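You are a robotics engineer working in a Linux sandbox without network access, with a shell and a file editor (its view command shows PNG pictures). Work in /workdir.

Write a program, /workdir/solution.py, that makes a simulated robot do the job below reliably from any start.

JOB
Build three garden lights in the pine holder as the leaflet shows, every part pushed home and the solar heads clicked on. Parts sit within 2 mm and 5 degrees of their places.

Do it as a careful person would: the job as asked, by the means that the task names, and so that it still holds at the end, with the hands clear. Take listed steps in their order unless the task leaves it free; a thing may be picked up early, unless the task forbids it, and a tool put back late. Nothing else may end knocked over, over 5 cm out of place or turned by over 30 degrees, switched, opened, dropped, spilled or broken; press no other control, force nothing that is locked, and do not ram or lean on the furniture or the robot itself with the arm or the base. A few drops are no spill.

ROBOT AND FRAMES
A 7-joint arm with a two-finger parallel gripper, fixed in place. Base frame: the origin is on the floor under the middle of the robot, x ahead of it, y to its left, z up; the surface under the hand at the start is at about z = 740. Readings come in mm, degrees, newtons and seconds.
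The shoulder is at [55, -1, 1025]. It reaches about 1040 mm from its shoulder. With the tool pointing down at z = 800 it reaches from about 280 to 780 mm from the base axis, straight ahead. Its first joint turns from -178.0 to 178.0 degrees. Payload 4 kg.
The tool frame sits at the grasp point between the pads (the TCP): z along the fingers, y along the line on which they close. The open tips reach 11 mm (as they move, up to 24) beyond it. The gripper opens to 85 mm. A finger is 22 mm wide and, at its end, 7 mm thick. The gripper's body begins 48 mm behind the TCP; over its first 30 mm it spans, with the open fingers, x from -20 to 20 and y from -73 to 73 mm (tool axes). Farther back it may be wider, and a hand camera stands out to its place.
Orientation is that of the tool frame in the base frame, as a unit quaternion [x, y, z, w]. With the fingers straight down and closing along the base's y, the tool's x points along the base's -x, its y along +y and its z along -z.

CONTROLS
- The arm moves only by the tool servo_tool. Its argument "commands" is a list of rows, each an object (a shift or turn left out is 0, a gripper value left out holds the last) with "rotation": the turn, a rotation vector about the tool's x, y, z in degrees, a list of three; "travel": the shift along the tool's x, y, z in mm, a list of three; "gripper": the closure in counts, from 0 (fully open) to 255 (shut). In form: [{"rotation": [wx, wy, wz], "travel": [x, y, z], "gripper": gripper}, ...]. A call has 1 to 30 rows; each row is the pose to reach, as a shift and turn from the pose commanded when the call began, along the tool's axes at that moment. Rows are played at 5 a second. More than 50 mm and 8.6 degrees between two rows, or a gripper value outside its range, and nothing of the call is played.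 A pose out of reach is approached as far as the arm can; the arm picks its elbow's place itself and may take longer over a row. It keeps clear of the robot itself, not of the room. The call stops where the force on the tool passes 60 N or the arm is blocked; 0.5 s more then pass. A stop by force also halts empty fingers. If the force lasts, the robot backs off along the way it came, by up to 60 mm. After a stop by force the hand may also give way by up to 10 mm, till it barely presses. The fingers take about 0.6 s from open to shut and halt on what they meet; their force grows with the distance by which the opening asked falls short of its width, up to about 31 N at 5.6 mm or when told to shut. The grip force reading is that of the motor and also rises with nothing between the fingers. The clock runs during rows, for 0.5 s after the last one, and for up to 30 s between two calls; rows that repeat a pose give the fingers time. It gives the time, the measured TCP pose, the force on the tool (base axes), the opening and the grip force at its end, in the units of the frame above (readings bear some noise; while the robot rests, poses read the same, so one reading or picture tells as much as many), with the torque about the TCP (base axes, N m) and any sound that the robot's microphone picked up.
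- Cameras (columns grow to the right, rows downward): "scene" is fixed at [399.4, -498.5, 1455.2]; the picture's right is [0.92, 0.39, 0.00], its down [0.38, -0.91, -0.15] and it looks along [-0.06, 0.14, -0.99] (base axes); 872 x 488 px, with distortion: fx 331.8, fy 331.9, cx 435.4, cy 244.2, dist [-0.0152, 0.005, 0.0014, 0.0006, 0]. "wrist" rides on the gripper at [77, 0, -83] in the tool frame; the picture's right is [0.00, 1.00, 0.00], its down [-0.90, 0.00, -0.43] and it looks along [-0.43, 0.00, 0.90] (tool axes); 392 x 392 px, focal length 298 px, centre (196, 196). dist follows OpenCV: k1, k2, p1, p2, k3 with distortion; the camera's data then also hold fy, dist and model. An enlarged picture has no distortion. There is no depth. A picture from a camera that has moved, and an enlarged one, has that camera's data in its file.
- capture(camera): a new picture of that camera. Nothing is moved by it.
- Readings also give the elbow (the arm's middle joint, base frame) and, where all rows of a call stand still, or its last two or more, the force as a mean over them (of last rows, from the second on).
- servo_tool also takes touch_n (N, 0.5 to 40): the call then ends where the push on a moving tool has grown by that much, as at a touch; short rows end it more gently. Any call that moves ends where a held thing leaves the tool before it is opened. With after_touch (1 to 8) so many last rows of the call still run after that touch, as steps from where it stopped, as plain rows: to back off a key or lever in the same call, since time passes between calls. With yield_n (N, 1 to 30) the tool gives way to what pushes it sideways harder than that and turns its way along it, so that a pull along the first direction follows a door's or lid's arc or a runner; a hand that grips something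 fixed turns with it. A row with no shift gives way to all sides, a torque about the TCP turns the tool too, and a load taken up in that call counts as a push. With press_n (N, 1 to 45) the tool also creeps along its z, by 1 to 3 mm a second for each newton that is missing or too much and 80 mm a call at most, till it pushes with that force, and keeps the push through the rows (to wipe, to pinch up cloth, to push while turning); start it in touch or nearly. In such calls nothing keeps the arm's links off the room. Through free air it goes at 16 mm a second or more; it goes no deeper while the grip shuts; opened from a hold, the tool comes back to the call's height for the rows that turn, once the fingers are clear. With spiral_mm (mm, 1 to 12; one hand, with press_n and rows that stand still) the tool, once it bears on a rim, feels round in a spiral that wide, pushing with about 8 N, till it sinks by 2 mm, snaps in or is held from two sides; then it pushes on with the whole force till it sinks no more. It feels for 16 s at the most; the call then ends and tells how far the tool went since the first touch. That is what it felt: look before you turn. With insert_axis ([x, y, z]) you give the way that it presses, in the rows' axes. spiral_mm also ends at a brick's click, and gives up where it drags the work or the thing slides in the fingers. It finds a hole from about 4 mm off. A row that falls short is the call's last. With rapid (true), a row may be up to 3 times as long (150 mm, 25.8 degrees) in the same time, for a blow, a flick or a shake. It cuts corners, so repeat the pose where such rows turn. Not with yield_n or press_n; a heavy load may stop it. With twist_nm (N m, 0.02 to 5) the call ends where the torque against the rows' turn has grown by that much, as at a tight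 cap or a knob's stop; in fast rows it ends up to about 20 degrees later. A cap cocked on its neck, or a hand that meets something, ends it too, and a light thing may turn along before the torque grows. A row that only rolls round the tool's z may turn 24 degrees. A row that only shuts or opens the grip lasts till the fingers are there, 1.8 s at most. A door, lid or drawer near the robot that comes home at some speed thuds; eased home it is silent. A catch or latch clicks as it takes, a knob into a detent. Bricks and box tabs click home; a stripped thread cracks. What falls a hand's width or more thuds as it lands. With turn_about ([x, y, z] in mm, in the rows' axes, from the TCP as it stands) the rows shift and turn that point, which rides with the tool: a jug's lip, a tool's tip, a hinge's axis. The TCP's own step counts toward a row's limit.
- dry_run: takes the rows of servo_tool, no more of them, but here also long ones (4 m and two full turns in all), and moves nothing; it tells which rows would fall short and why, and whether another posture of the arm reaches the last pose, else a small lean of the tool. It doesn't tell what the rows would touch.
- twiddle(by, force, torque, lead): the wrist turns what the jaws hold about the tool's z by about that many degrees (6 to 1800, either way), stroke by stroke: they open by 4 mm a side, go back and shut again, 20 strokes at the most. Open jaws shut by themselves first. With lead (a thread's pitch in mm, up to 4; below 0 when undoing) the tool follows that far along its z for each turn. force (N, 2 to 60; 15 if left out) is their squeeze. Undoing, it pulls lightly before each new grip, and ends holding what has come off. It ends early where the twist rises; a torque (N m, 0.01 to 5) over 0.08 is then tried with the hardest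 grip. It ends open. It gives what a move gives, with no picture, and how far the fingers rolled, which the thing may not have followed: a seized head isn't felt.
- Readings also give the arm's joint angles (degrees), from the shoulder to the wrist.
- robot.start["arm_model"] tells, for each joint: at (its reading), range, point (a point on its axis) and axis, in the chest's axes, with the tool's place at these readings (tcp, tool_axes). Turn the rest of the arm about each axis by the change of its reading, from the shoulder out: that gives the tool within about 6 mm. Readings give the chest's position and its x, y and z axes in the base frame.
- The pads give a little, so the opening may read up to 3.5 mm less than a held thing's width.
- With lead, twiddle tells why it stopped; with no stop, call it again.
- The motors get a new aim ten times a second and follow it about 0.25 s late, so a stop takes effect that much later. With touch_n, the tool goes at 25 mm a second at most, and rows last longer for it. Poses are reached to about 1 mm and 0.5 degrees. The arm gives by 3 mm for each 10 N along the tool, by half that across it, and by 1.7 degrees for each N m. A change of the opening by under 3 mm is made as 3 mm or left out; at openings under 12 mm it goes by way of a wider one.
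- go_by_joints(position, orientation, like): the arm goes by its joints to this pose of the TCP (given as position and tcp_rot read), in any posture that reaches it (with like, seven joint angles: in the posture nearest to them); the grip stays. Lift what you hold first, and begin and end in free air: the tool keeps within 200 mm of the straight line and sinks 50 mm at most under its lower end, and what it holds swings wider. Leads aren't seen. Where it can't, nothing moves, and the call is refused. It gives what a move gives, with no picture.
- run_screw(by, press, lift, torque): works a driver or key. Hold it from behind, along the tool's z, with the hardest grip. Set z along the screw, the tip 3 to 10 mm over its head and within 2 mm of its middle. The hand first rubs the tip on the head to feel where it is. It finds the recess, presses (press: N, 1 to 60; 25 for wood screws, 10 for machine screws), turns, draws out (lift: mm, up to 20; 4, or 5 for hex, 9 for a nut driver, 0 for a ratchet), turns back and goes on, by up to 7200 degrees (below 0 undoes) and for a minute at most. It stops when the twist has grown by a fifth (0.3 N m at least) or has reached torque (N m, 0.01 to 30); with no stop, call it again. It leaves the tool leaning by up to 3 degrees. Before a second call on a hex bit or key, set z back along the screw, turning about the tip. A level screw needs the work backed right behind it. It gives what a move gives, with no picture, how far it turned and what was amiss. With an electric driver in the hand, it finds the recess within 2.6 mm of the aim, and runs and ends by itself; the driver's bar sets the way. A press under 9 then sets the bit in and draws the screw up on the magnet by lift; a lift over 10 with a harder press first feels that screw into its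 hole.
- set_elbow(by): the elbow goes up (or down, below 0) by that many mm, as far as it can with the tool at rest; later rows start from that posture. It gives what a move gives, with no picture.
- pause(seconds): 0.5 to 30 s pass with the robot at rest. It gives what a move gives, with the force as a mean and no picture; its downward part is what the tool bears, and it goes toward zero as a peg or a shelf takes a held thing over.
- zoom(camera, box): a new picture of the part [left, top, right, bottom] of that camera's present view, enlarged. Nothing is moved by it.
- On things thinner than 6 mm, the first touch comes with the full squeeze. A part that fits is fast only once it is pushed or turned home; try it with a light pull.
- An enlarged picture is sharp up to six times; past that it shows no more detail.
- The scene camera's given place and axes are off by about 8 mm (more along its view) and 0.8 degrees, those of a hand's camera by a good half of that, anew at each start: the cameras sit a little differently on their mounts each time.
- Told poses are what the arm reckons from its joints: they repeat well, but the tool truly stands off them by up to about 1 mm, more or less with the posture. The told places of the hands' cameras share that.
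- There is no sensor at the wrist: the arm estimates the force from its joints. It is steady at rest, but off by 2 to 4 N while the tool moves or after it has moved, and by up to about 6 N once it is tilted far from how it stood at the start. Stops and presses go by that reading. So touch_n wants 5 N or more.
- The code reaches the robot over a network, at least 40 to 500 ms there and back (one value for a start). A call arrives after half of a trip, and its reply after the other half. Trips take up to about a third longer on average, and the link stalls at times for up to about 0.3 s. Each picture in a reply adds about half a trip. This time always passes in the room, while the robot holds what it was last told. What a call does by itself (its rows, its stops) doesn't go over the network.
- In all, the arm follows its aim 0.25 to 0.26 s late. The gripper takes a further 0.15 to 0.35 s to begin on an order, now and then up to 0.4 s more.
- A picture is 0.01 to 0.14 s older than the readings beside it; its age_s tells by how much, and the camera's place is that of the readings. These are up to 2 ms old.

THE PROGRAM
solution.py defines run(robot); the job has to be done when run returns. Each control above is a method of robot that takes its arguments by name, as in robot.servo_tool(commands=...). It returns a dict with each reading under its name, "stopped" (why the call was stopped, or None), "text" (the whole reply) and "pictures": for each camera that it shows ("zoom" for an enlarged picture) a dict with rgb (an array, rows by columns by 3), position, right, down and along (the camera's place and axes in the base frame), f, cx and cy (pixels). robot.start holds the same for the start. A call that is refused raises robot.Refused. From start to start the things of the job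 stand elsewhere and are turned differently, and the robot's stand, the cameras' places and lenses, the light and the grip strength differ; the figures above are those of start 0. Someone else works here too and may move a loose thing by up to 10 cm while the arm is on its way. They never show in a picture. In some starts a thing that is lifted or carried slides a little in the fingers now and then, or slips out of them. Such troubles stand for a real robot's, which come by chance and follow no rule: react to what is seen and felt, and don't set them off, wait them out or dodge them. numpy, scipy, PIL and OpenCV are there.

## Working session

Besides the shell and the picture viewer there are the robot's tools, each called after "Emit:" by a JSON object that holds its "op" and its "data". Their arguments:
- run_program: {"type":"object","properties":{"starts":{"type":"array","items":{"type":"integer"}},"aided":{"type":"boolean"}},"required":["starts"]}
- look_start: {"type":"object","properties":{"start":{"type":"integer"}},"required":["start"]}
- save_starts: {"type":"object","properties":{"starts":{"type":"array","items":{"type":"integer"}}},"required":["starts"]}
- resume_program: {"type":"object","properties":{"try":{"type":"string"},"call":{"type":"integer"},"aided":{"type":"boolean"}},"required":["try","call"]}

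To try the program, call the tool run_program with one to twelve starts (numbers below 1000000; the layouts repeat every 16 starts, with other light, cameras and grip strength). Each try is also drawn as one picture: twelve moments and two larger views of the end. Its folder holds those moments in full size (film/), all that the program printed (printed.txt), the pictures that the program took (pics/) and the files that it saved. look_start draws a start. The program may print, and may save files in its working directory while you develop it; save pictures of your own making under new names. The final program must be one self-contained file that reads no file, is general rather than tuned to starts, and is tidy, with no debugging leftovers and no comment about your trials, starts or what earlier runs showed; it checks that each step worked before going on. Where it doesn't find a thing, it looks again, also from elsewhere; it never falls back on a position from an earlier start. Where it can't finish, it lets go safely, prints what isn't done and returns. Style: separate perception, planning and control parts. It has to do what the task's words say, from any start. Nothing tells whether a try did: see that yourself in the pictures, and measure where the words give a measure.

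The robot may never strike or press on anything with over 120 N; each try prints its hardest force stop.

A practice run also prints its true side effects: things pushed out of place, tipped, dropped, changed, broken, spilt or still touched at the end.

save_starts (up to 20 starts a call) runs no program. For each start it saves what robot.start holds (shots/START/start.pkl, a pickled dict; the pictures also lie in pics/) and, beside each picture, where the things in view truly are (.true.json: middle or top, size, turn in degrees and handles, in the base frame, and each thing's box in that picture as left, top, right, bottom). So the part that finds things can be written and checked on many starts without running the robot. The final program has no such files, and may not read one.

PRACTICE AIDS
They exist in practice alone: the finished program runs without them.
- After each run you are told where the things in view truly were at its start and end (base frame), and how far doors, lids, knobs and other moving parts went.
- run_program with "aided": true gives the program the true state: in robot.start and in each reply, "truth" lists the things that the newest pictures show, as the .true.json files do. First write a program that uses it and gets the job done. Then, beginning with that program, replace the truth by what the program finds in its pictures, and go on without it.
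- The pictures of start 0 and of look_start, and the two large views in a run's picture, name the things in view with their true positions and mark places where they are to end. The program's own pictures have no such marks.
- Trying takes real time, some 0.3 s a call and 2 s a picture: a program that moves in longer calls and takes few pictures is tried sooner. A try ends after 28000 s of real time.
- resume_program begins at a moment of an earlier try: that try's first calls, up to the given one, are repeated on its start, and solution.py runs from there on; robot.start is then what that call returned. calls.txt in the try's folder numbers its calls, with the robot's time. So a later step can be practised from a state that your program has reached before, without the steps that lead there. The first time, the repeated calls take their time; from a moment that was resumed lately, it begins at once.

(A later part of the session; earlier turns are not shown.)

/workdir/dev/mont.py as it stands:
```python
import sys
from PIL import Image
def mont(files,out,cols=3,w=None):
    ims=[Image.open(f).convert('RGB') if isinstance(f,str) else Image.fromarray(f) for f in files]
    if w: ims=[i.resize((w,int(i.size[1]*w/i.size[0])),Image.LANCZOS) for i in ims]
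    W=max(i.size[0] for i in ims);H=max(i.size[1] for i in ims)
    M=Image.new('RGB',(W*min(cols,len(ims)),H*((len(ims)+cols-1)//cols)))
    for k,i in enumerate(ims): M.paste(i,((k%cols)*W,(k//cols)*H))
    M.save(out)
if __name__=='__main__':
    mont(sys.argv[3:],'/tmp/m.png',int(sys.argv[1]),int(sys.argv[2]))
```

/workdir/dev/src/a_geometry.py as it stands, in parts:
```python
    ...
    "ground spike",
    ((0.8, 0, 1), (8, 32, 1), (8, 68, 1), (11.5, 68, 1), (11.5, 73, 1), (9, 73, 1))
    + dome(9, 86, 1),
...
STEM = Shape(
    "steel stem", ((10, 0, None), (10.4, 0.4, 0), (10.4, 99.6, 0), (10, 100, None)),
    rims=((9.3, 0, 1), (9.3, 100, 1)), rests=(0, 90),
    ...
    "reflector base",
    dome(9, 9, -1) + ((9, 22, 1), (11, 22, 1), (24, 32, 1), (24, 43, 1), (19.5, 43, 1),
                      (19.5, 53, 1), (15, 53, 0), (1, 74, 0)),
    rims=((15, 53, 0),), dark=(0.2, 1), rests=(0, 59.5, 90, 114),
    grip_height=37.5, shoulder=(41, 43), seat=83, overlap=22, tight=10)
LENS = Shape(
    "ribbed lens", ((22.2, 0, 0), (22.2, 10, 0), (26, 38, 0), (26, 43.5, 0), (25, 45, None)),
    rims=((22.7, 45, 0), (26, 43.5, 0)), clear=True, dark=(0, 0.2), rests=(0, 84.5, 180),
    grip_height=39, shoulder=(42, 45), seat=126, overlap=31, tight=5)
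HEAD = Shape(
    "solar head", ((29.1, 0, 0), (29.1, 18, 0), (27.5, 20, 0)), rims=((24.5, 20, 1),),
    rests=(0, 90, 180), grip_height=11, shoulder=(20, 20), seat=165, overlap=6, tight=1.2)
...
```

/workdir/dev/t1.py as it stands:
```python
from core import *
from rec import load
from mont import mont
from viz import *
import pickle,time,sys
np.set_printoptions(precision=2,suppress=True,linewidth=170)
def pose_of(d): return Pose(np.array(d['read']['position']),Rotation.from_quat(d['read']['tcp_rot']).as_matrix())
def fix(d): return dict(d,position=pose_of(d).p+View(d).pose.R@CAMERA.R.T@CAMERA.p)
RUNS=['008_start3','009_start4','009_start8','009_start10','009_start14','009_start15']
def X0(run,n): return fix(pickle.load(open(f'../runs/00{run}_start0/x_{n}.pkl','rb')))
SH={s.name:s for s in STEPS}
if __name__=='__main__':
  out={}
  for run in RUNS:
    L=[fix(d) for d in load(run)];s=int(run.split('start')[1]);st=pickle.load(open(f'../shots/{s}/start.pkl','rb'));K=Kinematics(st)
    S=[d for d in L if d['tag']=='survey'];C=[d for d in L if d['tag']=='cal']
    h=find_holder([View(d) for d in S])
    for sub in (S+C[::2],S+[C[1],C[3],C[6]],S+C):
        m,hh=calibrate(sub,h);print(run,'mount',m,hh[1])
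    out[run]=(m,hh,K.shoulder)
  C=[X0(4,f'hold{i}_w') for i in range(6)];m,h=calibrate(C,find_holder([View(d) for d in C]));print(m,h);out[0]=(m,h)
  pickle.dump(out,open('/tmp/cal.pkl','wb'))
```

```bash
cd /workdir && sed -n '/def identify/,$p' dev/src/b_perception.py; cat dev/src/c_planning.py
```

```text
    def identify(self, bench, place):
        """The loose part at about this place, or None."""
        view = self.close_up(place, 85)
        matcher = Matcher(view, place, bench.hidden_in(view))
        best = Match(None, self.LIKELY)
        for unusual in (False, True):
            for shape, tilt, level in bench.ways_to_rest(place, unusual):
                yaws = np.arange(0, 360, 5 if shape.length > 90 else 10) if tilt % 180 else [0]
                guesses = [resting(shape, tilt, yaw, level) for yaw in yaws]
                height = (guesses[0].middle[2] + guesses[0].waist[2]) / 2
                shift = view.on_level(view.project(place), height) * LEVEL
                match = matcher.fit([guess.moved(shift) for guess in guesses], (33, 33, 0),
                                    self.AT_REST)
                if (match.quality > best.quality and bench.has_room_for(match.part, level)
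                        and matcher.dark_enough(match.part)):
                    best = match
            if best.quality > self.SURE:
                break
        return best.part

    def scan(self, bench):
        """Enter the parts in view that are not known yet."""
        view = self.wide()
        left = bench.unexplained(view)
        scale = float(view.scale(view.on_level(view.centre, TABLE_Z + 30)))
        window = disc(min(32 * scale, 60)).astype(np.float32)
        for _ in range(16):
            area = cv2.filter2D(left.astype(np.float32), -1, window,
                                borderType=cv2.BORDER_CONSTANT) / scale ** 2
            _, most, _, pixel = cv2.minMaxLoc(cv2.GaussianBlur(area, (0, 0), 6 * scale))
            if most < 200:
                break
            part = self.identify(bench, view.on_level(np.array(pixel), TABLE_Z + 30))
            done = cv2.circle(np.zeros(left.shape, np.uint8), pixel, int(30 * scale), 1, -1) > 0
            if part is not None:
                bench.note(part)
                done = view.cover(part_lumps(part), 4)
            left &= ~done

    def locate(self, part):
        """A loose part again, if it is still close to its place; else None."""
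        view = self.close_up(part.middle, max(part.shape.length / 2, part.shape.radius) + 25)
        matcher = Matcher(view, part.middle, view.cover(view.picture["fingers"], 3))
        turns = (-6, -3, 0, 3, 6) if 5 < part.tilt < 175 else (0,)
        match = matcher.fit([part.turned(turn * UP) for turn in turns], (15, 15, 0), self.AT_REST)
        return match.part if match.quality > self.LIKELY else None

    def in_hand(self, held):
        """The held part as it now sits in the fingers, and the view (tool frame); or None."""
        shape = held.shape
        view = self.close_up(held.at(0.6 * shape.length), 55, in_tool=True)
        matcher = Matcher(view, held.waist, view.cover(view.picture["fingers"], 3))
        match = matcher.fit([held.turned(turn * Y) for turn in range(-32, 33, 4)], (13, 0, 18),
                            (3, 0.3, 3, 0.3, 5, 0.3))
        unmoved = matcher.refine(held, (0.5, 0.3, 0.5, 0.3, 1, 0.3))
        if unmoved.quality > match.quality - 0.01:
            match = unmoved
        return (match.part, view) if match.quality > 0.35 else None

    def on_light(self, light):
        """The part that a light needs next, if it is on it, home or not; else None."""
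        seat = light.seat()
        shape = seat.shape
        view = self.close_up(seat.at(shape.grip_height + 5), 55)
        matcher = Matcher(view, seat.waist, view.cover(view.picture["fingers"], 3),
                          above=seat.foot[2] + shape.overlap * (shape in (SPIKE, REFLECTOR)))
        sway = 0.2 + 0.01 * (seat.waist[2] - light.hole[2])
        guesses = [seat.moved(lift * UP) for lift in np.arange(0, shape.overlap + 2, 2.0)]
        match = matcher.fit(guesses, (3 * sway, 3 * sway, 0), (sway, sway, 3, 0.3, 0.3, 0.3))
        return match.part if match.quality > 0.45 else None

# ======================================================================================
# Planning: reach, clearance, routes and grasps
# ======================================================================================

class Kinematics:
    """The arm with its elbow up, which leaves six joints and a closed solution."""
    FLIP = np.diag([-1.0, -1.0, 1.0])
    SPARE = np.array([5.0, 5.0, 0.0, 3.0, 5.0, 5.0, 12.0])

    def __init__(self, start):
        model = start["arm_model"]
        points = np.array(model["point"])
        self.shoulder = np.array([*points[0, :2], points[1, 2]]) + start["chest position"]
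        self.upper = norm(points[3] - points[1])
        self.fore = norm(points[5] - points[3])
        self.hand = norm(model["tcp"] - points[5])
        self.limits = np.array(model["range"])[:, 1] - self.SPARE
        self.longest = self.upper + self.fore - 7.0

    def wrist(self, pose):
        return pose.p - self.hand * pose.R[:, 2]

    def elbow(self, joints):
        return self.shoulder + rot_z(joints[0]) @ rot_y(joints[1]) @ UP * self.upper

    def forward(self, joints):
        forearm = rot_z(joints[0]) @ rot_y(joints[1] + joints[3])
        axes = forearm @ rot_z(-joints[4]) @ rot_y(joints[5]) @ rot_z(-joints[6]) @ self.FLIP
        return Pose(self.elbow(joints) + self.fore * forearm[:, 2] + self.hand * axes[:, 2], axes)

    def nearest_joints(self, pose, fifth=0.0):
        """Joint angles for a pose, in range or not, with the fifth near the given angle."""
        arm = self.wrist(pose) - self.shoulder
        cosine = (arm @ arm - self.upper ** 2 - self.fore ** 2) / (2 * self.upper * self.fore)
        bend = acos(min(1.0, max(-1.0, cosine)))
        pitch = (atan2(hypot(arm[0], arm[1]), arm[2])
                 - atan2(self.fore * sin(bend), self.upper + self.fore * cos(bend)))
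        rest = (rot_z(bearing(arm)) @ rot_y(degrees(pitch + bend))).T @ pose.R @ self.FLIP
        roll = wrap(bearing(rest[:, 2]) + fifth, 180.0) - fifth
        rest = rot_z(-roll) @ rest
        nod = degrees(atan2(rest[0, 2], rest[2, 2]))
        spin = bearing((rot_y(-nod) @ rest)[:, 0])
        return np.array([bearing(arm), degrees(pitch), 0.0, degrees(bend), -roll, nod, -spin])

    def joints(self, pose):
        """Joint angles for a pose, or None if it is out of reach."""
        if norm(self.wrist(pose) - self.shoulder) > self.longest + 0.5:
            return None
        joints = self.nearest_joints(pose)
        return joints if np.all(np.abs(joints) <= self.limits) else None

    def drawn_in(self, pose):
        """The pose, shifted level towards the shoulder if it lies too far out."""
        arm = self.wrist(pose) - self.shoulder
        excess = hypot(arm[0], arm[1]) - sqrt(max(self.longest ** 2 - arm[2] ** 2, 0.0))
        return pose.moved(-max(excess, 0.0) * heading(bearing(arm)))

    def forearm_spheres(self, pose):
        wrist, elbow = self.wrist(pose), self.elbow(self.nearest_joints(pose))
        return np.column_stack([np.linspace(wrist, elbow, 8), np.full(8, 46.0)])


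class Obstacles:
    """The table with the boxes and round parts on it, for telling clearances."""

    def __init__(self, boxes, parts):
        self.boxes = list(boxes)
        self.middles = np.array([part.middle for part in parts]).reshape(-1, 3)
        self.axes = np.array([part.axis for part in parts]).reshape(-1, 3)
        self.radii = np.array([part.shape.radius for part in parts])
        self.halves = np.array([part.shape.length / 2 for part in parts])

    def clearance(self, spheres):
        """The least gap between the spheres and the things on the table."""
        points, gaps = spheres[:, :3], np.full(len(spheres), 500.0)
        for box in self.boxes:
            beyond = np.abs((points - box.pose.p) @ box.pose.R) - box.half
            gaps = np.minimum(gaps, self._distance(beyond))
        if len(self.radii):
            offsets = points[:, None] - self.middles
            along = np.einsum("ijk,jk->ij", offsets, self.axes)
            across = np.sqrt(np.abs(np.einsum("ijk,ijk->ij", offsets, offsets) - along ** 2))
            beyond = np.stack([across - self.radii, np.abs(along) - self.halves], axis=-1)
            gaps = np.minimum(gaps, self._distance(beyond).min(axis=1))
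        return float((gaps - spheres[:, 3]).min())

    @staticmethod
    def _distance(beyond):
        return norm(np.maximum(beyond, 0.0), axis=-1) + np.minimum(beyond.max(axis=-1), 0.0)


class Body:
    """What moves with the tool: the hand at an opening and the part that it holds."""

    def __init__(self, kinematics, opening, held=None):
        self.kinematics = kinematics
        self.spheres = hand_spheres(round(opening))
        if held is not None:
            ends = held.rings(10)
            skin = np.concatenate([ends, (ends[1:] + ends[:-1]) / 2]).reshape(-1, 3)
            self.spheres = np.vstack([self.spheres, np.column_stack([skin, np.ones(len(skin))])])

    def clearance(self, pose, obstacles):
        """The least gap to anything. The table's height is sure, so its gap counts more."""
        spheres = np.column_stack([pose.apply(self.spheres[:, :3]), self.spheres[:, 3]])
        spheres = np.vstack([spheres, self.kinematics.forearm_spheres(pose)])
        over_table = spheres[:, 2] - spheres[:, 3] - TABLE_Z
        over_table *= np.where(spheres[:, 3] > 1, 1.0, 10.0)
        return min(obstacles.clearance(spheres), over_table.min())

    def cost(self, poses, obstacles):
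        """How awkward the worst of some poses is; infinite if one is out of reach or too tight."""
        worst = 0.0
        for pose in poses:
            joints = self.kinematics.joints(pose)
            gap = -1.0 if joints is None else self.clearance(pose, obstacles)
            if gap < 2.5:
                return np.inf
            bend, roll, nod, spin = np.abs(joints[3:])
            worst = max(worst, max(22 - gap, 0) ** 2 / 6 + max(30 - bend, bend - 138, 0)
                        + max(roll - 50, 0) + max(nod - 105, 0) + max(15 - nod, 0) * roll / 40
                        + 0.04 * spin + max(spin - 125, 0))
        return worst


def plan_route(start, posture, goal, body, obstacles):
    """The lowest clear way up, across and down to the goal, as poses; None if there is none."""
    kinematics = body.kinematics
    ends = min(body.clearance(start, obstacles), body.clearance(goal, obstacles))
    best, best_gap = None, min(ends, 5.0) - 2.0
    for height in np.arange(min(start.p[2], goal.p[2]), max(start.p[2], goal.p[2], 1160) + 1, 35):
        rise, fall = ([kinematics.drawn_in(end.moved(lift * UP))
                       for lift in np.linspace(0, height - end.p[2], 6)[1:] if lift > 0]
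                      for end in (start, goal))
        rise, fall = [start] + rise, fall[::-1] + [goal]
        first, last = posture, kinematics.nearest_joints(goal)
        for pose in rise:
            first = kinematics.nearest_joints(pose, 0.5 * first[4])
        for pose in fall[::-1]:
            last = kinematics.nearest_joints(pose, 0.5 * last[4])
        count = int(np.abs(last - first).max() / 6) + 2
        across = [kinematics.forward(joints) for joints in np.linspace(first, last, count)[1:-1]]
        route = rise + across + fall
        gap = min(body.clearance(pose, obstacles) for pose in subdivide(route, 25, 8))
        if gap >= min(ends, 25.0) - 2.0:
            return route[1:]
        if gap > best_gap:
            best, best_gap = route[1:], gap
    return best



@dataclass(frozen=True, eq=False)
class Hold:
    """A pose of the tool with a part between the fingers."""
    cost: float
    pose: Pose
    part: Part

    @property
    def held(self):
        """The part in the tool frame."""
        return self.part.carried_by(self.pose.inverse())


def pad_point(part, axes):
    """Where on the pads a part's waist is to sit (tool frame), for a tool with these axes."""
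    tip = tip_reach(part.shape.width - 2)
    down, along = -UP @ axes, part.axis @ axes
    if part.shape is SPIKE:
        x, depth = 5.0 * np.sign(along[0]), 8.5
    else:
        x, depth = 0.0, 13.0
    room = part.waist[2] - part.lowest - 2.5 - abs(down[1]) * (part.shape.free_opening / 2 + 7)

    def deepest(x):
        return (room - abs(down[0]) * PAD_HALF_WIDTH + down[0] * x) / down[2]

    if part.shape is not SPIKE and deepest(x) < depth:
        x = np.clip(14 * down[0], -5.5, 5.5)
    depth = min(depth, deepest(x))
    return np.array([x, 0.0, tip - depth]) if depth > 4 else None


def pose_with(held, part, closing):
    """The tool pose that puts a held part in a place, with the fingers closing along a line."""
    def frame(axis, side):
        side = unit(side - (side @ axis) * axis)
        return np.column_stack([np.cross(side, axis), side, axis])

    axes = frame(part.axis, closing) @ frame(held.axis, Y).T
    return Pose(part.foot - axes @ held.foot, axes)


def pose_for(held, part, yaw):
    """The same, with the fingers level and the camera's side towards yaw."""
    return pose_with(held, part, heading(yaw - 90))


def yaw_of(pose):
    return bearing(pose.R[:, 1]) + 90


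class Planner:
    """Chooses how to grip a part and how to set it in its place."""
    HOVER = 70.0
    YAWS = np.arange(0, 360, 15)

    def __init__(self, kinematics, bench):
        self.kinematics, self.bench = kinematics, bench

    def obstacles(self, without=()):
        parts = [part for part in self.bench.parts if not any(part is other for other in without)]
        return Obstacles(self.bench.furniture + self.bench.trays, parts)

    def over(self, pose, height=HOVER):
        return self.kinematics.drawn_in(pose.moved(height * UP))

    def grasps(self, part, without=()):
        """The ways to take a part, the easiest first."""
        if 4 < part.tilt < 176:
            yaws = bearing(part.axis) + np.array([0, 180])
            choices = product(yaws, range(-60, 61, 3), (0, -10, 10, -20, 20))
        else:
            choices = product(self.YAWS, range(0, 50, 7), (0,))
        body = Body(self.kinematics, part.shape.free_opening)
        obstacles = self.obstacles([part, *without])
        holds = []
        for yaw, lean, roll in choices:
            axes = rotation(roll * part.axis) @ tool_axes(yaw, lean)
            point = pad_point(part, axes)
            if point is not None:
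                pose = Pose(part.waist - axes @ point, axes)
                cost = body.cost([pose, self.over(pose)], obstacles)
                cost += 0.3 * abs(lean) + 0.004 * lean ** 2 + 4 * abs(roll)
                holds.append(Hold(cost, pose, part))
        return sorted((hold for hold in holds if hold.cost < np.inf), key=lambda hold: hold.cost)

    def seating_pose(self, held, light, yaw):
        """Where to let go of a held part: at home, or as deep as the fingers can follow it."""
        pose = pose_for(held, light.seat(), yaw)
        pads = hand_spheres(round(held.shape.width))
        lowest = pose.apply(pads[pads[:, 3] == 0, :3])[:, 2].min()
        return pose.moved(max(light.hole[2] + 4 - lowest, 0.0) * UP)

    def seating(self, held, light, yaws=YAWS, without=()):
        """The easiest way to set a held part on a light; its cost is infinite if none works."""
        body = Body(self.kinematics, held.shape.free_opening)
        obstacles = self.obstacles([*light.parts[-1:], *without])
        holds = []
        for yaw in yaws:
            pose = self.seating_pose(held, light, yaw)
            cost = body.cost([pose, pose.moved(self.HOVER * UP)], obstacles)
            lean = angle_between(pose.R[:, 2], -UP)
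            holds.append(Hold(cost + 0.004 * lean ** 2, pose, held.carried_by(pose)))
        return min(holds, key=lambda hold: hold.cost)

    def direct_grasp(self, part, light, without=()):
        """The easiest grasp from which a part can go straight onto a light, or None."""
        best, seatings = Hold(np.inf, None, part), {}
        for grasp in self.grasps(part, without):
            if grasp.cost > best.cost:
                break
            key = tuple(grasp.held.axis.round(2))
            if key not in seatings:
                seatings[key] = self.seating(grasp.held, light, without=[part, *without]).cost
            if grasp.cost + seatings[key] < best.cost:
                best = replace(grasp, cost=grasp.cost + seatings[key])
        return best if best.cost < np.inf else None

    def free_places(self, without=()):
        """A few places on the table that have room round them and are easy to reach."""
        obstacles = self.obstacles(without)

        def drawback(place):
            room = obstacles.clearance(np.array([[*place[:2], TABLE_Z + 10, 0.0]]))
            return 0.3 * abs(norm((place - self.kinematics.shoulder)[:2]) - 560) - min(room, 130)

        places = []
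        for place in sorted(self.bench.places, key=drawback)[:60]:
            if all(norm(place - other) > 70 for other in places):
                places.append(place)
        return places[:6]

    def set_downs(self, held, tilt, places, without=()):
        """The ways to lay a held part on the table at a tilt, the easiest first."""
        body = Body(self.kinematics, held.shape.free_opening)
        obstacles = self.obstacles(without)
        holds = []
        for place, yaw, flip in product(places, self.YAWS, (0, 180) if tilt % 180 else (0,)):
            part = resting(held.shape, tilt, yaw, TABLE_Z).moved(place)
            pose = pose_for(held, part, yaw + flip)
            room = obstacles.clearance(np.array([[*part.middle, held.shape.length / 2 + 20]]))
            if pose.R[2, 2] < -0.45 and room > 10:
                holds.append(Hold(body.cost([pose, self.over(pose)], obstacles), pose, part))
        return sorted((hold for hold in holds if hold.cost < np.inf), key=lambda hold: hold.cost)

    def lay_over(self, held, light, without=()):
        """Where to lay a held part so that it can be taken anew for a light, or None."""
        places = self.free_places(without)
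        best = Hold(np.inf, None, held)
        for tilt in held.shape.rests:
            if tilt < 180 and (tilt > 0 or held.shape in (LENS, HEAD)):
                for hold in self.set_downs(held, tilt, places, without)[:40:3]:
                    if hold.cost < best.cost - 30:
                        after = self.direct_grasp(hold.part, light, without)
                        if after is not None and hold.cost + after.cost < best.cost:
                            best = replace(hold, cost=hold.cost + after.cost)
        return best if best.cost < np.inf else None

    def grasp(self, part, light):
        """The best grasp on a part, if need be one from which it has to be laid over; or None."""
        direct = self.direct_grasp(part, light)
        if direct is not None:
            return direct
        tried = set()
        for grasp in self.grasps(part):
            key = tuple((grasp.held.axis * 4).round())
            if key not in tried and self.lay_over(grasp.held, light, [part]) is not None:
                return replace(grasp, cost=grasp.cost + 1000)
            tried.add(key)
        return None
```

```bash
cd /workdir && cat dev/src/d_control.py dev/src/e_job.py
```

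```text
# ======================================================================================
# Control: the arm and the gripper
# ======================================================================================

class Setback(Exception):
    """A step did not work out. It may be tried again after a new look."""


class Arm:
    """Plays poses as servo rows and keeps track of the pose that was last commanded."""
    MOST_ROWS = 30
    TOUCH = 7.0
    GIVE = 0.3              # mm for each newton

    def __init__(self, robot):
        self.robot = robot
        self.reading = robot.start
        self.commanded = self.pose
        self.sounds = []
        self.still = True

    @property
    def pose(self):
        return Pose(np.array(self.reading["position"], float),
                    Rotation.from_quat(self.reading["tcp_rot"]).as_matrix())

    @property
    def joints(self):
        return np.array(self.reading["joint angles"], float)

    @property
    def opening(self):
        return self.reading["opening"]

    @property
    def force(self):
        return np.array(self.reading.get("mean force", self.reading["ft_force"]), float)

    def _note(self, reading, aim):
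        """Take in a reply. Tells whether the call ran to its end."""
        self.reading, self.still = reading, False
        if reading.get("heard"):
            self.sounds.append(str(reading["heard"]))
        whole = not reading["stopped"] and "out of reach" not in reading["text"]
        self.commanded = aim if whole else self.pose
        return whole

    def play(self, poses, opening=None, **options):
        """One servo call with a row for each pose. Tells whether it ran to its end."""
        rows = []
        for pose in poses:
            shift, turn = self.commanded.step_to(pose)
            rows.append({"travel": shift.tolist(), "rotation": turn.tolist()})
            if opening is not None:
                rows[-1]["gripper"] = round(255 * (1 - min(opening / FULL_OPENING, 1.0)))
        return self._note(self.robot.servo_tool(commands=rows, **options), poses[-1])

    def follow(self, route, step=35.0, **options):
        """Go along a route through free air, easing in and out."""
        route = [self.commanded] + list(route)
        lengths = [max(norm(shift) / step, norm(turn) / 7.0, 1e-6)
                   for shift, turn in (a.step_to(b) for a, b in zip(route, route[1:]))]
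        marks = np.concatenate([[0.0], np.cumsum(lengths)])
        count = int(marks[-1]) + 3
        pace = np.minimum(np.minimum(np.arange(count), np.arange(count)[::-1]) + 1, 3)
        places = np.interp(np.cumsum(pace) / pace.sum() * marks[-1], marks, range(len(route)))
        poses = [route[int(at)].towards(route[int(at) + 1], at % 1) for at in places[:-1]]
        poses += [route[-1]] * 2
        for first in range(0, len(poses), self.MOST_ROWS):
            if not self.play(poses[first:first + self.MOST_ROWS], **options):
                return False
        self.commanded = self.commanded.towards(self.pose, 0.5)
        return True

    def swing(self, pose, joints):
        """Go to a pose by the joints, into the given posture."""
        return self._note(self.robot.go_by_joints(
            position=pose.p.tolist(), orientation=Rotation.from_matrix(pose.R).as_quat().tolist(),
            like=joints.tolist()), pose)

    def settle(self):
        """Let the arm come to rest, so that its reading holds for the next pictures."""
        if not self.still:
            self._note(self.robot.pause(seconds=0.5), self.commanded)
            self.still = True

    def align(self, pose, within):
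        """Creep down onto a pose that is close by, taking out the sideways error on the way."""
        for share in (0.45, 0.55, 1, 1, 1, 1):
            self.settle()
            stage = pose.moved((1 - share) * (self.pose.p[2] - pose.p[2]) * UP)
            shift, turn = self.pose.step_to(stage)
            miss = pose.p - self.pose.p
            if norm(miss[:2]) < within and abs(miss[2]) < 1.2 and norm(turn) < 0.6:
                break
            aim = Pose(self.commanded.apply(shift), self.commanded.R @ rotation(turn))
            self.play(subdivide([self.commanded, aim], 4, 3) + [aim])

    def lower(self, depth, step):
        """Go straight down until something is touched. Tells whether the way was free."""
        step = max(step, depth / (self.MOST_ROWS - 2))
        poses = subdivide([self.commanded, self.commanded.moved(-depth * UP)], step, 5)
        return self.play(poses + poses[-1:], touch_n=self.TOUCH)

    def press(self, line, floor, force, rest):
        """Push down a plumb line until the force is up by so much, the floor passed or a snap."""
        heard = len(self.sounds)
        for _ in range(14):
            missing = force - (self.force[2] - rest)
            if missing < 1 or self.pose.p[2] < floor or "snap" in " ".join(self.sounds[heard:]):
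                break
            shift = 0.8 * (line - self.pose.p) * LEVEL - min(0.5 + self.GIVE * missing, 3.5) * UP
            aim = self.commanded.moved(shift)
            if not self.play([self.commanded.towards(aim, 0.5), aim, aim]):
                break
        self.play([Pose(self.pose.p, self.commanded.R)] * 2)

    def set_opening(self, opening):
        self.play([self.commanded] * 3, opening=opening)


# ======================================================================================
# The job
# ======================================================================================

class Builder:
    """Works through the leaflet: each kind of part goes onto all lights before the next."""
    LOOKOUTS = ((540, 30), (560, 40), (430, 15))     # distance from the shoulder, lean
    LOOKOUT_HEIGHT = 1170.0
    GAP = 9.0               # between a held part and what it goes on, while lining up
    HOME = 1.0              # a part that stands no higher than this over its seat is home
    TRIES = 8

    def __init__(self, robot):
        self.robot = robot
        self.arm = Arm(robot)
        self.eyes = Eyes(robot, self.arm)
        self.kinematics = Kinematics(robot.start)
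        self.bench = self.planner = self.bearings = None
        self.held = None

    # ---- Moving about ----

    def lookout(self, direction, distance, lean):
        x, y, _ = self.kinematics.shoulder + distance * heading(direction)
        return Pose(np.array([x, y, self.LOOKOUT_HEIGHT]), tool_axes(direction, lean))

    def straighten_arm(self):
        """Bring the elbow up over the line from the shoulder to the hand, high above the table."""
        pose = self.lookout(bearing(self.arm.pose.p - self.kinematics.shoulder), 480, 15)
        if not self.arm.swing(pose, self.kinematics.joints(pose)):
            raise Setback("the arm could not be straightened")

    def travel(self, goal, opening=None):
        """Go to a pose by a clear route, changing the opening on the way if one is given."""
        obstacles = self.planner.obstacles() if self.planner else Obstacles([], [])
        body = Body(self.kinematics, max(self.arm.opening, opening or 0), self.held)
        route = plan_route(self.arm.pose, self.arm.joints, goal, body, obstacles)
        if route is None:
            raise Setback("there is no clear way")
        if not self.arm.follow(route, opening=opening):
            raise Setback("the arm did not get there")

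    def rise(self, height):
        if not self.arm.follow([self.kinematics.drawn_in(self.arm.commanded.moved(height * UP))],
                               step=20):
            raise Setback("the arm could not rise")

    # ---- Looking round ----

    def sweep(self, distance, lean):
        """Stop at lookouts all along the table."""
        directions = np.linspace(self.bearings[0] + 12, self.bearings[1] - 12, 5)
        if bearing(self.arm.pose.p - self.kinematics.shoulder) > directions[2]:
            directions = directions[::-1]
        for direction in directions:
            self.travel(self.lookout(direction, distance, lean), FULL_OPENING)
            yield direction

    def find_bench(self):
        """Find the table and the holder, and calibrate the hand camera on the holder."""
        shoulder = self.kinematics.shoulder
        scene = self.robot.capture(camera="scene")["pictures"]["scene"]
        self.bearings = table_bearings(View(scene), shoulder)
        if self.bearings is None:
            self.bearings = bearing(scene["position"] - shoulder) + np.array([-60, 60])
        self.straighten_arm()
        self.travel(self.lookout(np.mean(self.bearings), 480, 15), FULL_OPENING)
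        self.straighten_arm()
        views = []
        for distance, lean in self.LOOKOUTS:
            views += [self.eyes.wide() for _ in self.sweep(distance, lean)]
            holes = find_holder(views)
            if holes is not None:
                break
        else:
            raise Setback("the holder was not found")
        pictures = [view.picture for view in views]
        for yaw, lean in ((-90, 0), (0, 25), (90, 0)):
            axes = tool_axes(bearing(holes[1] - shoulder) + yaw, lean)
            self.travel(Pose(holes[1] - axes @ CAMERA.apply(280 * UP), axes))
            pictures.append(self.eyes.wide().picture)
        calibration = calibrate(pictures, holes)
        if calibration is None:
            raise Setback("the holder's holes were not seen well enough")
        self.eyes.mount, holes = calibration
        self.bench = Bench(holes)
        self.bench.map_out([View(view.picture, self.eyes.mount) for view in views], shoulder)
        self.planner = Planner(self.kinematics, self.bench)

    def survey(self):
        """Find all loose parts afresh, from further lookouts while some are missing."""
        self.travel(self.lookout(bearing(self.arm.pose.p - self.kinematics.shoulder), 480, 15))
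        self.bench.loose = []
        for distance, lean in self.LOOKOUTS:
            for _ in self.sweep(distance, lean):
                self.eyes.scan(self.bench)
            shapes = [part.shape for part in self.bench.parts]
            if all(shapes.count(shape) >= len(self.bench.lights) for shape in STEPS):
                break

    # ---- Taking a part ----

    def choose_grasp(self, light):
        parts = [part for part in self.bench.loose if part.shape is light.needs]
        for plan in (self.planner.direct_grasp, self.planner.grasp):
            grasps = [grasp for grasp in (plan(part, light) for part in parts) if grasp]
            if grasps:
                return min(grasps, key=lambda grasp: grasp.cost)
        raise Setback(f"no {light.needs.name} can be taken")

    def look_again(self, part):
        """Update a loose part from a close look. If it has gone, look for it round about."""
        found = self.eyes.locate(part)
        self.bench.forget(part)
        if found is not None:
            self.bench.note(found)
        return found

    def fetch(self, light):
        """Take a part for a light and lift it."""
        grasp = self.choose_grasp(light)
        shape = grasp.part.shape
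        for _ in range(3):
            self.travel(self.planner.over(grasp.pose), shape.free_opening)
            part = self.look_again(grasp.part)
            if part is None:
                raise Setback(f"the {shape.name} is not where it was")
            moved = norm(part.waist - grasp.part.waist)
            if moved < 3:
                break
            grasp = self.planner.grasp(part, light) or self.choose_grasp(light)
        else:
            raise Setback(f"the {shape.name} does not keep still")
        pose = pose_with(grasp.held, part, grasp.pose.R[:, 1])
        self.arm.align(self.planner.over(pose), within=1.0)
        self.arm.follow([pose.moved(40 * UP)])
        if not self.arm.lower(40, 5):
            raise Setback(f"the fingers met something beside the {shape.name}")
        self.arm.align(pose, within=0.9)
        held = part.carried_by(self.arm.pose.inverse())
        seen = self.eyes.in_hand(held)
        if seen is None or norm(seen[0].waist - held.waist) > 4:
            raise Setback(f"the {shape.name} is not between the fingers")
        self.arm.set_opening(0)
        self.bench.forget(part)
        self.held = held
        self.check_hold()
        self.rise(self.planner.HOVER)

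    def check_hold(self):
        shape = self.held.shape
        if self.arm.opening < min(10, 0.6 * shape.width):
            self.held = None
            raise Setback(f"the {shape.name} is not in the fingers")

    def look_at_held(self):
        """Measure how the part sits in the fingers now."""
        self.check_hold()
        seen = self.eyes.in_hand(self.held)
        if seen is None:
            raise Setback(f"the {self.held.shape.name} cannot be made out in the fingers")
        self.held, view = seen
        return view

    # ---- Fitting a part ----

    def choose_seating(self, light):
        """How to set the held part on a light. A head's stripes are to run across the holder."""
        view = self.look_at_held()
        if self.held.shape is HEAD:
            stripes = pose_for(self.held, light.seat(), 0).R @ stripe_direction(view, self.held)
            yaws = self.bench.yaw - bearing(stripes) + np.array([90, 270])
            seating = self.planner.seating(self.held, light, yaws)
            if seating.cost < 60:
                return seating
        return self.planner.seating(self.held, light)

    def insert(self, light, yaw):
        """Line the held part up over a light and lower it. Tells whether it has gone in."""
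        seat = light.seat()
        shape = seat.shape
        start = seat.moved((shape.overlap + self.GAP) * UP)
        self.travel(pose_for(self.held, start.moved(12 * UP), yaw))
        for nudge in [0 * X] * 2 + [1.3 * heading(yaw + 60 * i) for i in (0, 3, 1, 4, 2, 5)]:
            self.look_at_held()
            self.arm.align(pose_for(self.held, start.moved(nudge), yaw),
                           0.45 if shape in (LENS, HEAD) else 0.9)
            line, rest = self.arm.pose.p, self.arm.force[2]
            home = self.planner.seating_pose(self.held, light, yaw).p[2]
            self.arm.lower(line[2] - home - 0.6 * shape.tight, 2.0)
            if self.arm.pose.p[2] - home < shape.tight + 1.5:
                if shape.tight:
                    self.arm.press(line, home - 1.5, 26, rest)
                return True
            self.rise(line[2] - self.arm.commanded.p[2])
        return False

    def let_go(self):
        self.arm.set_opening(self.held.shape.free_opening)
        self.held = None
        self.rise(self.planner.HOVER)

    def lay_over(self, light):
        """Lay the held part on the table so that it can be taken in a better way."""
        hold = self.planner.lay_over(self.held, light)
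        if hold is None:
            raise Setback(f"there is no place to lay the {self.held.shape.name} down")
        self.travel(self.planner.over(hold.pose))
        self.look_at_held()
        pose = pose_for(self.held, hold.part, yaw_of(hold.pose))
        self.arm.follow([pose.moved(15 * UP)])
        self.arm.lower(15, 1.5)
        self.bench.note(hold.part)
        self.let_go()

    def push_home(self, light, part):
        """Push a part that is on a light down with the fingertips."""
        seat = light.seat()
        opening, height = part.shape.shoulder
        tips = Part(part.shape, (tip_reach(opening) + height) * UP, -UP)
        yaw = yaw_of(self.planner.seating(tips, light).pose)
        self.arm.set_opening(opening)
        light.parts.append(part)
        try:
            self.travel(pose_for(tips, replace(part, axis=UP).moved(25 * UP), yaw))
        finally:
            light.parts.pop()
        self.arm.align(pose_for(tips, replace(part, axis=UP).moved(self.GAP * UP), yaw))
        line, rest = self.arm.pose.p, self.arm.force[2]
        self.arm.lower(self.GAP + 1, 1.5)
        force = 34 if part.shape.tight else 12
        self.arm.press(line, pose_for(tips, seat, yaw).p[2] - 3, force, rest)
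        self.rise(50)

    def finish(self, light, snapped):
        """See that the part on a light is home, pushing it if need be, and enter it as done."""
        seat = light.seat()
        for pushes in range(4):
            part = self.eyes.on_light(light)
            if part is None:
                raise Setback(f"the {seat.shape.name} is not on the light")
            proud = part.foot[2] - seat.foot[2]
            if proud < self.HOME + 0.3 * pushes and (seat.shape is not HEAD or snapped or pushes):
                light.parts.append(part.moved(-proud * UP))
                return
            heard = len(self.arm.sounds)
            self.push_home(light, part)
        raise Setback(f"the {seat.shape.name} does not go home")

    def add_part(self, light):
        """Fetch the part that a light needs next and fit it."""
        if self.held is None:
            self.fetch(light)
        seating = self.choose_seating(light)
        heard = len(self.arm.sounds)
        if seating.cost < np.inf and self.insert(light, yaw_of(seating.pose)):
            self.let_go()
            self.finish(light, "snap" in " ".join(self.arm.sounds[heard:]))
        else:
            self.lay_over(light)

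    def recover(self):
        """Get clear after a setback and see how things lie now."""
        if self.held is None:
            if self.arm.opening < 10:
                self.arm.set_opening(20)
            self.rise(max(min(70, 1100 - self.arm.pose.p[2]), 1))
            self.survey()

    def next_light(self, shape):
        """Of the lights that need a part, the one farthest from where those parts lie."""
        lights = [light for light in self.bench.lights if light.needs is shape]
        places = [part.middle for part in self.bench.loose if part.shape is shape]
        return max(lights, default=None,
                   key=lambda light: sum(norm(light.hole - place) for place in places))

    def build(self):
        self.find_bench()
        self.survey()
        for shape in STEPS:
            for _ in range(self.TRIES):
                light = self.next_light(shape)
                if light is None:
                    break
                try:
                    self.add_part(light)
                except Setback as setback:
                    print(f"Trying again: {setback}.")
                    self.recover()
        self.travel(self.lookout(np.mean(self.bearings), 480, 15), FULL_OPENING)


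def run(robot):
    Builder(robot).build()
```

```bash
cd /workdir && cat dev/dbg.py dev/rec.py dev/wrap.py dev/lg.sh dev/ev.py dev/shp.py dev/build.sh; ls; ls dev; ls runs 2>/dev/null | tail -20
```

```text
"""dev instrumentation: logs what perception and planning return"""
import core,numpy as np,time,pickle,traceback
from core import *
from rec import Rec
np.set_printoptions(precision=1,suppress=True,linewidth=200)
MAXREC=3
def fmt(x):
    if isinstance(x,Part): return f'<{x.shape.name.split()[-1]} m{x.middle} t{x.tilt:.1f} y{bearing(x.axis):.0f}>'
    if isinstance(x,Hold): return f'<hold c{x.cost:.0f} {fmt(x.pose)} {fmt(x.part)}>'
    if isinstance(x,Pose): return f'<{x.p} yaw{wrap(yaw_of(x)):.0f} lean{degrees(atan2(x.R[2,0],-x.R[2,2])):.0f}>'
    if isinstance(x,Match): return f'q{x.quality:.2f}{fmt(x.part)}'
    if isinstance(x,Light): return f'<light{x.hole} {len(x.parts)}>'
    if isinstance(x,(View,Bench)): return ''
    if isinstance(x,(tuple,list)): return ' '.join(fmt(y) for y in x)
    return str(x)
def instrument(R):
    ev=open('events.pkl','wb');best=[]
    def wrapm(cls,name,pre=False):
        f=getattr(cls,name,None)
        if f is None: return
        def g(self,*a,**k):
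            if name=='recover':
                R.rec=R.__dict__.get('rec',0)+1
                if R.rec>MAXREC: raise RuntimeError('too many setbacks')
            if pre: R.say('>>',name,fmt(a))
            if cls is Eyes: R.tag=name;best.clear()
            t=time.process_time()
            try: r=f(self,*a,**k)
            except Setback as e: R.say('!!',name,e);raise
            if not pre or r is not None:
                ex=''
                if cls is Eyes:
                    b=sorted(best,key=lambda m:-m.quality)
                    ex=' '.join(f'{m.part.shape.name.split()[-1]}{m.part.tilt:.0f}:{m.quality:.2f}' for m in b[:3])
                    pickle.dump((name,R.n,self.mount,a,r[0] if isinstance(r,tuple) else r),ev);ev.flush()
                R.say('  =',name,fmt(a),'->',fmt(r),ex,f'{time.process_time()-t:.1f}s')
            if name=='survey': R.say('   loose',fmt(self.bench.loose))
            if name=='find_bench': R.say('   mount',self.eyes.mount.round(2).tolist(),fmt(self.bench.lights))
            return r
        setattr(cls,name,g)
    f0=Matcher.fit
    def fit(s,*a,**k): r=f0(s,*a,**k);best.append(r);return r
    Matcher.fit=fit
    for n in 'identify locate in_hand on_light between_fingers'.split(): wrapm(Eyes,n)
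    for n in 'find_bench survey fetch insert lay_over push_home finish recover choose_grasp choose_seating let_go'.split(): wrapm(Builder,n,True)
def go(robot,fn=None):
    R=Rec(robot);instrument(R)
    try: (fn or core.run)(R)
    except Exception: traceback.print_exc(file=R.f);print(traceback.format_exc()[-400:])
    R.say('END real',round(time.time()-R.t0),'sim',R.last['time_s'])
"""dev proxy: logs calls, keeps pictures with truth"""
import pickle,time,numpy as np,cv2
class Rec:
    def __init__(s,robot):
        s.r=robot;s.start=robot.start;s.Refused=robot.Refused;s.f=open('log.txt','w');s.n=0;s.last=robot.start;s.pf=open('pics.pkl','wb');s.t0=time.time();s.truth=robot.start.get('truth');s.tag=''
    def say(s,*a): print(*a,file=s.f,flush=True)
    def __getattr__(s,name):
        def call(**k):
            s.n+=1
            kk={a:(len(b) if a=='commands' else np.round(b,2).tolist() if isinstance(b,(list,float)) else b) for a,b in k.items()}
            try: r=getattr(s.r,name)(**k)
            except s.r.Refused as e: s.say(f'#{s.n}',name,kk,'REFUSED',e);raise
            if 'position' in r:
                s.last=r
                ex={a:b for a,b in r.items() if a not in('text','truth','pictures','elbow','chest position','chest axes',"joints allow a turn about the tool's z of",'time_s','position','tcp_rot','ft_force','mean force','moment','opening','gripper_force','joint angles','stopped') and not a.startswith('stopped in')}
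                s.say(f'#{s.n}',name[:6],*[f'{a[:5]}={b}' for a,b in kk.items() if a not in('position','orientation','like')],'t',r['time_s'],r['position'],'F',r['ft_force'],'o',r['opening'],'g',r['gripper_force'],'q',[int(round(x)) for x in r['joint angles']],(r['stopped'] or '')[:60],ex or '')
            for cam,c in r.get('pictures',{}).items():
                s.truth=r.get('truth')
                d=dict(c);d['rgb']=cv2.imencode('.png',c['rgb'])[1];d.update(n=s.n,cam=cam,tag=s.tag,truth=r.get('truth'),read={a:s.last[a] for a in('position','tcp_rot','opening','joint angles')})
                pickle.dump(d,s.pf);s.pf.flush()
            return r
        return call
def load(run):
    L=[]
    with open(f'/workdir/runs/{run}/pics.pkl','rb') as f:
        while True:
            try: d=pickle.load(f)
            except EOFError: return L
            d['rgb']=cv2.imdecode(d['rgb'],1);L.append(d)
import sys; sys.path.insert(0,'/workdir/dev')
import dbg
def run(robot): dbg.go(robot)
# lg.sh run from to : condensed log
grep -v 'pause\|identify\|^>> choose' /workdir/runs/$1*/log.txt | sed -n "${2:-1},${3:-9999}p" | sed -E 's/<light[^>]*>//; s/servo_ comma=/r/; s/ t [0-9.]+ \[/ [/; s/ g [0-9.]+ q/ q/; s/(in_hand|locate) <[^>]*> ->/\1/; s/, /,/g; s/ +/ /g' | cut -c1-${4:-170}
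"""ev.py run kinds [shape] [first] [count]: montage of perception events"""
from shp import *
def show(run,sel,cols=5,w=380):
    P={d['n']:d for d in load(run)};ims=[]
    for name,n,m,a,r in sel:
        v=mkview(P[n],m,name=='in_hand');g=[cur(x) for x in a if isinstance(x,Part)]
        ims.append(draw(v,[cur(r)] if r else g,2,cols=[(255,0,0) if r else (0,255,0)]));cv2.putText(ims[-1],f'{name} #{n}',(5,30),0,1,(255,255,0),2)
    mont(ims,'/tmp/m.png',cols,w)
if __name__=='__main__':
    A=sys.argv+['','0','10'][len(sys.argv)-3:];run=glob.glob(f'../runs/{A[1]}*')[0].split('/')[-1]
    def nm(e):
        p=[x for x in (e[4],*e[3]) if isinstance(x,Part)];return p[0].shape.name if p else 'none'
    E=events(run)
    S=[e for e in E if str(e[1]) in A[2].split(',')] or [e for e in E if e[0] in A[2].split(',') and A[3] in nm(e)][int(A[4]):][:int(A[5])]
    show(run,S)
"""edge residuals by edge class"""
from t1 import *
import collections,glob
def events(run):
    E=[]
    with open(f'../runs/{run}/events.pkl','rb') as f:
        while True:
            try: E.append(pickle.load(f))
            except EOFError: return E
def cur(p): return Part(SH[p.shape.name],p.foot,p.axis)
def mkview(d,m,tool=False):
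    T=ORIGIN if tool else Pose(pose_of(d).p,View(d).pose.R@CAMERA.R.T)
    return View(dict(d,position=T.apply(CAMERA.p),fingers=finger_lumps(T,d['read']['opening']),**dict(zip(CAMERA_AXES,(T.R@CAMERA.R).T))),m)
def collect(runs,kinds):
    D=collections.defaultdict(list)
    for run in runs:
        P={d['n']:d for d in load(run)}
        for name,n,m,a,r in events(run):
            if name not in kinds or r is None: continue
            p=cur(r);v=mkview(P[n],m)
            if p.shape is not SPIKE and name!='on_light':
                if p.tilt>3: continue
                z=752 if p.shape is STEM else 740
                top=v.on_level(v.project(p.top),z+p.shape.length);p=Part(p.shape,np.r_[top[:2],z],UP)
            M=Matcher(v,p.middle,v.cover(v.picture['fingers'],3));p=M.fit([p],(2,2,0),(5,5,.02,.02,.02,3)).part
            e,_=M.visible(p);o,s=M.offsets(e,1.0);h=(e.points-p.foot)@p.axis;rad=e.points-p.foot-np.outer(h,p.axis);rr=norm(rad,axis=1)
            px,ac=e.in_picture(v);sl=v.lookup(M.slopes[M.FINE],px);u,w=ac.T[...,None]
            sq=edge_strength(sl[:,0]*u+sl[:,1]*w,e.contrast);sk=np.abs(sl[:,1]*u-sl[:,0]*w).mean(-1);vote=np.maximum(sq-1.5*sk,0)/(abs(sq)+.06)
            pts=[q[:2] for q in p.shape.profile+p.shape.rims];hs=[q[1] for q in p.shape.profile]
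            for i in range(len(h)):
                k=[q for q in pts if abs(q[0]-rr[i])+abs(q[1]-h[i])<.01]
                key=('c',round(k[0][1],1),round(k[0][0],1)) if k else ('s',round(hs[np.searchsorted(hs,h[i])-1],1),0)
                D[(p.shape.name,)+key].append((o[i],s[i],e.normals[i]@rad[i]/rr[i],e.normals[i]@p.axis,vote[i],sq[i]))
    for k in sorted(D):
        A=np.array(D[k]);w=A[:,1].copy()
        if len(A)<12: continue
        for _ in range(5):
            J=A[:,2:4];x=np.linalg.solve((J.T*w)@J+np.diag([.01,.3 if k[1]=='c' else 1e3]),(J.T*w)@A[:,0]);r=A[:,0]-J@x;w=A[:,1]/(1+(r/.2)**2)
        print(k[0].split()[-1],*k[1:],'n',len(A),'dr,dh',x,'mad %.2f vote %.2f slope %.2f'%(np.median(abs(r)),A[:,4].mean(),np.median(A[:,5])))
if __name__=='__main__': collect([g.split('/')[-1] for a in sys.argv[2:] for g in glob.glob(f'../runs/{a}*')],sys.argv[1].split(','))
cd /workdir/dev; cat src/*.py > core.py; python3 -c "import core"
dev
pics
runs
shots
solution.py
start0
__pycache__
build.sh
cal0.npy
cal0.py
core.py
dbg.py
ev.py
ex.py
geo.py
kin.py
lg.sh
mont.py
rec.py
shp.py
sl.sh
src
t1.py
t2.py
t3.py
viz.py
wrap.py
002_start0
003_start0
004_start0
005_start0
006_start0
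007_start0
008_start3
009_start10
009_start14
009_start15
009_start4
009_start8
010_start0
011_start0
012_start1
012_start10
```

View /workdir/start0/pics/000_scene.png

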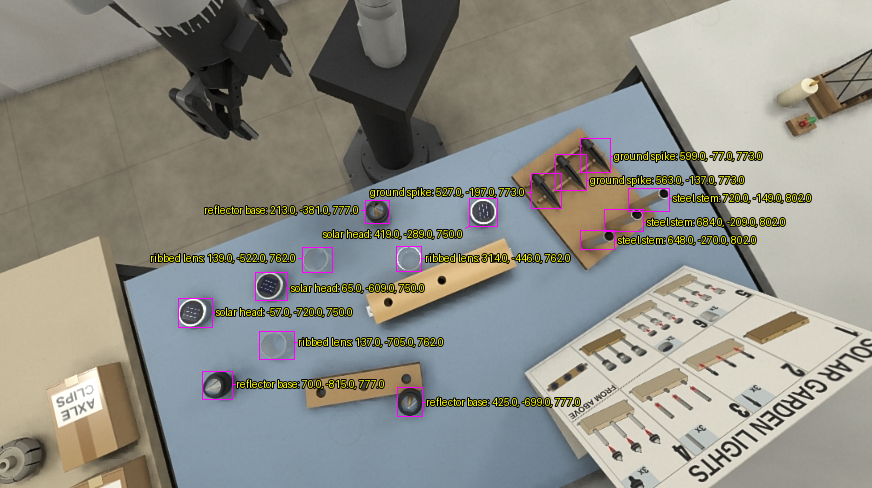

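```bash
cd /workdir/dev && python3 - <<'E'
import re
p='src/a_geometry.py';s=open(p).read()
s=s.replace("((0.8, 0, 1), (8, 32, 1), (8, 68, 1), (11.5, 68, 1), (11.5, 73, 1), (9, 73, 1))","((0.5, 0, 1), (8, 32, 1), (8, 68, 1), (11.4, 68, 1), (11.4, 73, 1), (9, 73, 1))")
s=s.replace("(10.4, 99.6, 0)","(10.4, 99.4, 0)")
s=s.replace("""(24, 32, 1), (24, 43, 1), (19.5, 43, 1),
                      (19.5, 53, 1), (15, 53, 0), (1, 74, 0)),
    rims=((15, 53, 0),)""","""(23.9, 31.8, 1), (23.9, 43, 1), (19.6, 43, 1),
                      (19.6, 52.8, 1), (15, 52.8, 0), (1.2, 74, 0)),
    rims=((15, 52.8, 0),)""")
s=s.replace("""((22.2, 0, 0), (22.2, 10, 0), (26, 38, 0), (26, 43.5, 0), (25, 45, None)),
    rims=((22.7, 45, 0), (26, 43.5, 0))""","""((22.5, 0, 0), (22.5, 10, 0), (25.9, 38, 0), (26, 43.7, 0), (25, 45, None)),
    rims=((23.15, 45, 0), (26, 43.7, 0))""")
s=s.replace("((29.1, 0, 0), (29.1, 18, 0), (27.5, 20, 0)), rims=((24.5, 20, 1),)","((29.1, 0, 0), (29.1, 17.7, 0), (27.6, 20, 0)), rims=((24.6, 20, 1),)")
open(p,'w').write(s)
E
sh build.sh; python3 shp.py locate 012
```

```text
base c 3.2 6.9 n 33 dr,dh [-0.14  0.16] mad 0.07 vote 0.84 slope 1.32
base c 5.9 8.5 n 32 dr,dh [-0.09  0.18] mad 0.10 vote 0.54 slope 1.57
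base c 31.8 23.9 n 282 dr,dh [ 0.05 -0.01] mad 0.04 vote 0.89 slope 2.50
base c 43 23.9 n 358 dr,dh [0.02 0.03] mad 0.04 vote 0.89 slope 3.67
base c 52.8 15 n 488 dr,dh [-0.04  0.01] mad 0.05 vote 0.76 slope 2.52
base c 52.8 19.6 n 234 dr,dh [-0.03 -0.03] mad 0.05 vote 0.83 slope 3.80
base c 74 1.2 n 85 dr,dh [-0.02  0.01] mad 0.02 vote 0.84 slope 1.77
base s 31.8 0 n 68 dr,dh [0.07 0.  ] mad 0.05 vote 0.92 slope 3.73
base s 52.8 0 n 34 dr,dh [-0.05 -0.  ] mad 0.11 vote 0.63 slope 1.16
lens c 0 22.5 n 290 dr,dh [ 0.36 -0.07] mad 0.06 vote 0.59 slope 0.52
lens c 38 25.9 n 40 dr,dh [-0.08 -0.13] mad 0.14 vote 0.62 slope 0.78
lens c 43.7 26 n 1582 dr,dh [0.07 0.03] mad 0.05 vote 0.79 slope 0.88
lens c 45 23.1 n 928 dr,dh [0.05 0.29] mad 0.04 vote 0.82 slope 0.88
lens s 0 0 n 54 dr,dh [0.26 0.  ] mad 0.24 vote 0.47 slope 0.65
lens s 10 0 n 142 dr,dh [ 0.28 -0.  ] mad 0.09 vote 0.68 slope 0.48
lens s 38 0 n 42 dr,dh [ 0.03 -0.  ] mad 0.06 vote 0.64 slope 0.69
lens s 43.7 0 n 18 dr,dh [0.13 0.  ] mad 0.05 vote 0.82 slope 0.96
head c 0 29.1 n 352 dr,dh [ 0.04 -0.27] mad 0.05 vote 0.63 slope 0.48
head c 17.7 29.1 n 548 dr,dh [ 0.1  -0.48] mad 0.08 vote 0.81 slope 1.27
head c 20 24.6 n 976 dr,dh [-0.01  0.2 ] mad 0.09 vote 0.93 slope 5.03
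head c 20 27.6 n 250 dr,dh [-0.07  0.11] mad 0.06 vote 0.85 slope 1.08
head s 0 0 n 112 dr,dh [0.03 0.  ] mad 0.14 vote 0.54 slope 0.63
head s 17.7 0 n 22 dr,dh [0.03 0.  ] mad 0.05 vote 0.87 slope 1.64
stem c 0.4 10.4 n 229 dr,dh [ 0.   -0.82] mad 0.10 vote 0.42 slope 0.37
stem c 99.4 10.4 n 252 dr,dh [-0.11  0.34] mad 0.08 vote 0.80 slope 2.05
stem c 100 9.3 n 560 dr,dh [-0.03  0.19] mad 0.05 vote 0.91 slope 6.24
stem s 0.4 0 n 348 dr,dh [ 0.04 -0.  ] mad 0.06 vote 0.66 slope 0.80
stem s 99.4 0 n 14 dr,dh [-0.62 -0.  ] mad 0.06 vote 0.63 slope 1.01
```

```bash
cd /workdir/dev && python3 - <<'E'
p='src/a_geometry.py';s=open(p).read()
s=s.replace("((22.5, 0, 0), (22.5, 10, 0), (25.9, 38, 0)","((22.8, 0, 0), (22.8, 10, 0), (26, 38, 0)")
s=s.replace("(29.1, 17.7, 0)","(29.15, 17.3, 0)")
open(p,'w').write(s)
E
sh build.sh; cat t1.py; grep identify ../runs/012_start1/log.txt | cut -c1-200; grep -c . ../runs/012_start1/log.txt
```

```text
from core import *
from rec import load
from mont import mont
from viz import *
import pickle,time,sys
np.set_printoptions(precision=2,suppress=True,linewidth=170)
def pose_of(d): return Pose(np.array(d['read']['position']),Rotation.from_quat(d['read']['tcp_rot']).as_matrix())
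def fix(d): return dict(d,position=pose_of(d).p+View(d).pose.R@CAMERA.R.T@CAMERA.p)
RUNS=['008_start3','009_start4','009_start8','009_start10','009_start14','009_start15']
def X0(run,n): return fix(pickle.load(open(f'../runs/00{run}_start0/x_{n}.pkl','rb')))
SH={s.name:s for s in STEPS}
if __name__=='__main__':
  out={}
  for run in RUNS:
    L=[fix(d) for d in load(run)];s=int(run.split('start')[1]);st=pickle.load(open(f'../shots/{s}/start.pkl','rb'));K=Kinematics(st)
    S=[d for d in L if d['tag']=='survey'];C=[d for d in L if d['tag']=='cal']
    h=find_holder([View(d) for d in S])
    for sub in (S+C[::2],S+[C[1],C[3],C[6]],S+C):
        m,hh=calibrate(sub,h);print(run,'mount',m,hh[1])
    out[run]=(m,hh,K.shoulder)
  C=[X0(4,f'hold{i}_w') for i in range(6)];m,h=calibrate(C,find_holder([View(d) for d in C]));print(m,h);out[0]=(m,h)
  pickle.dump(out,open('/tmp/cal.pkl','wb'))
114
```

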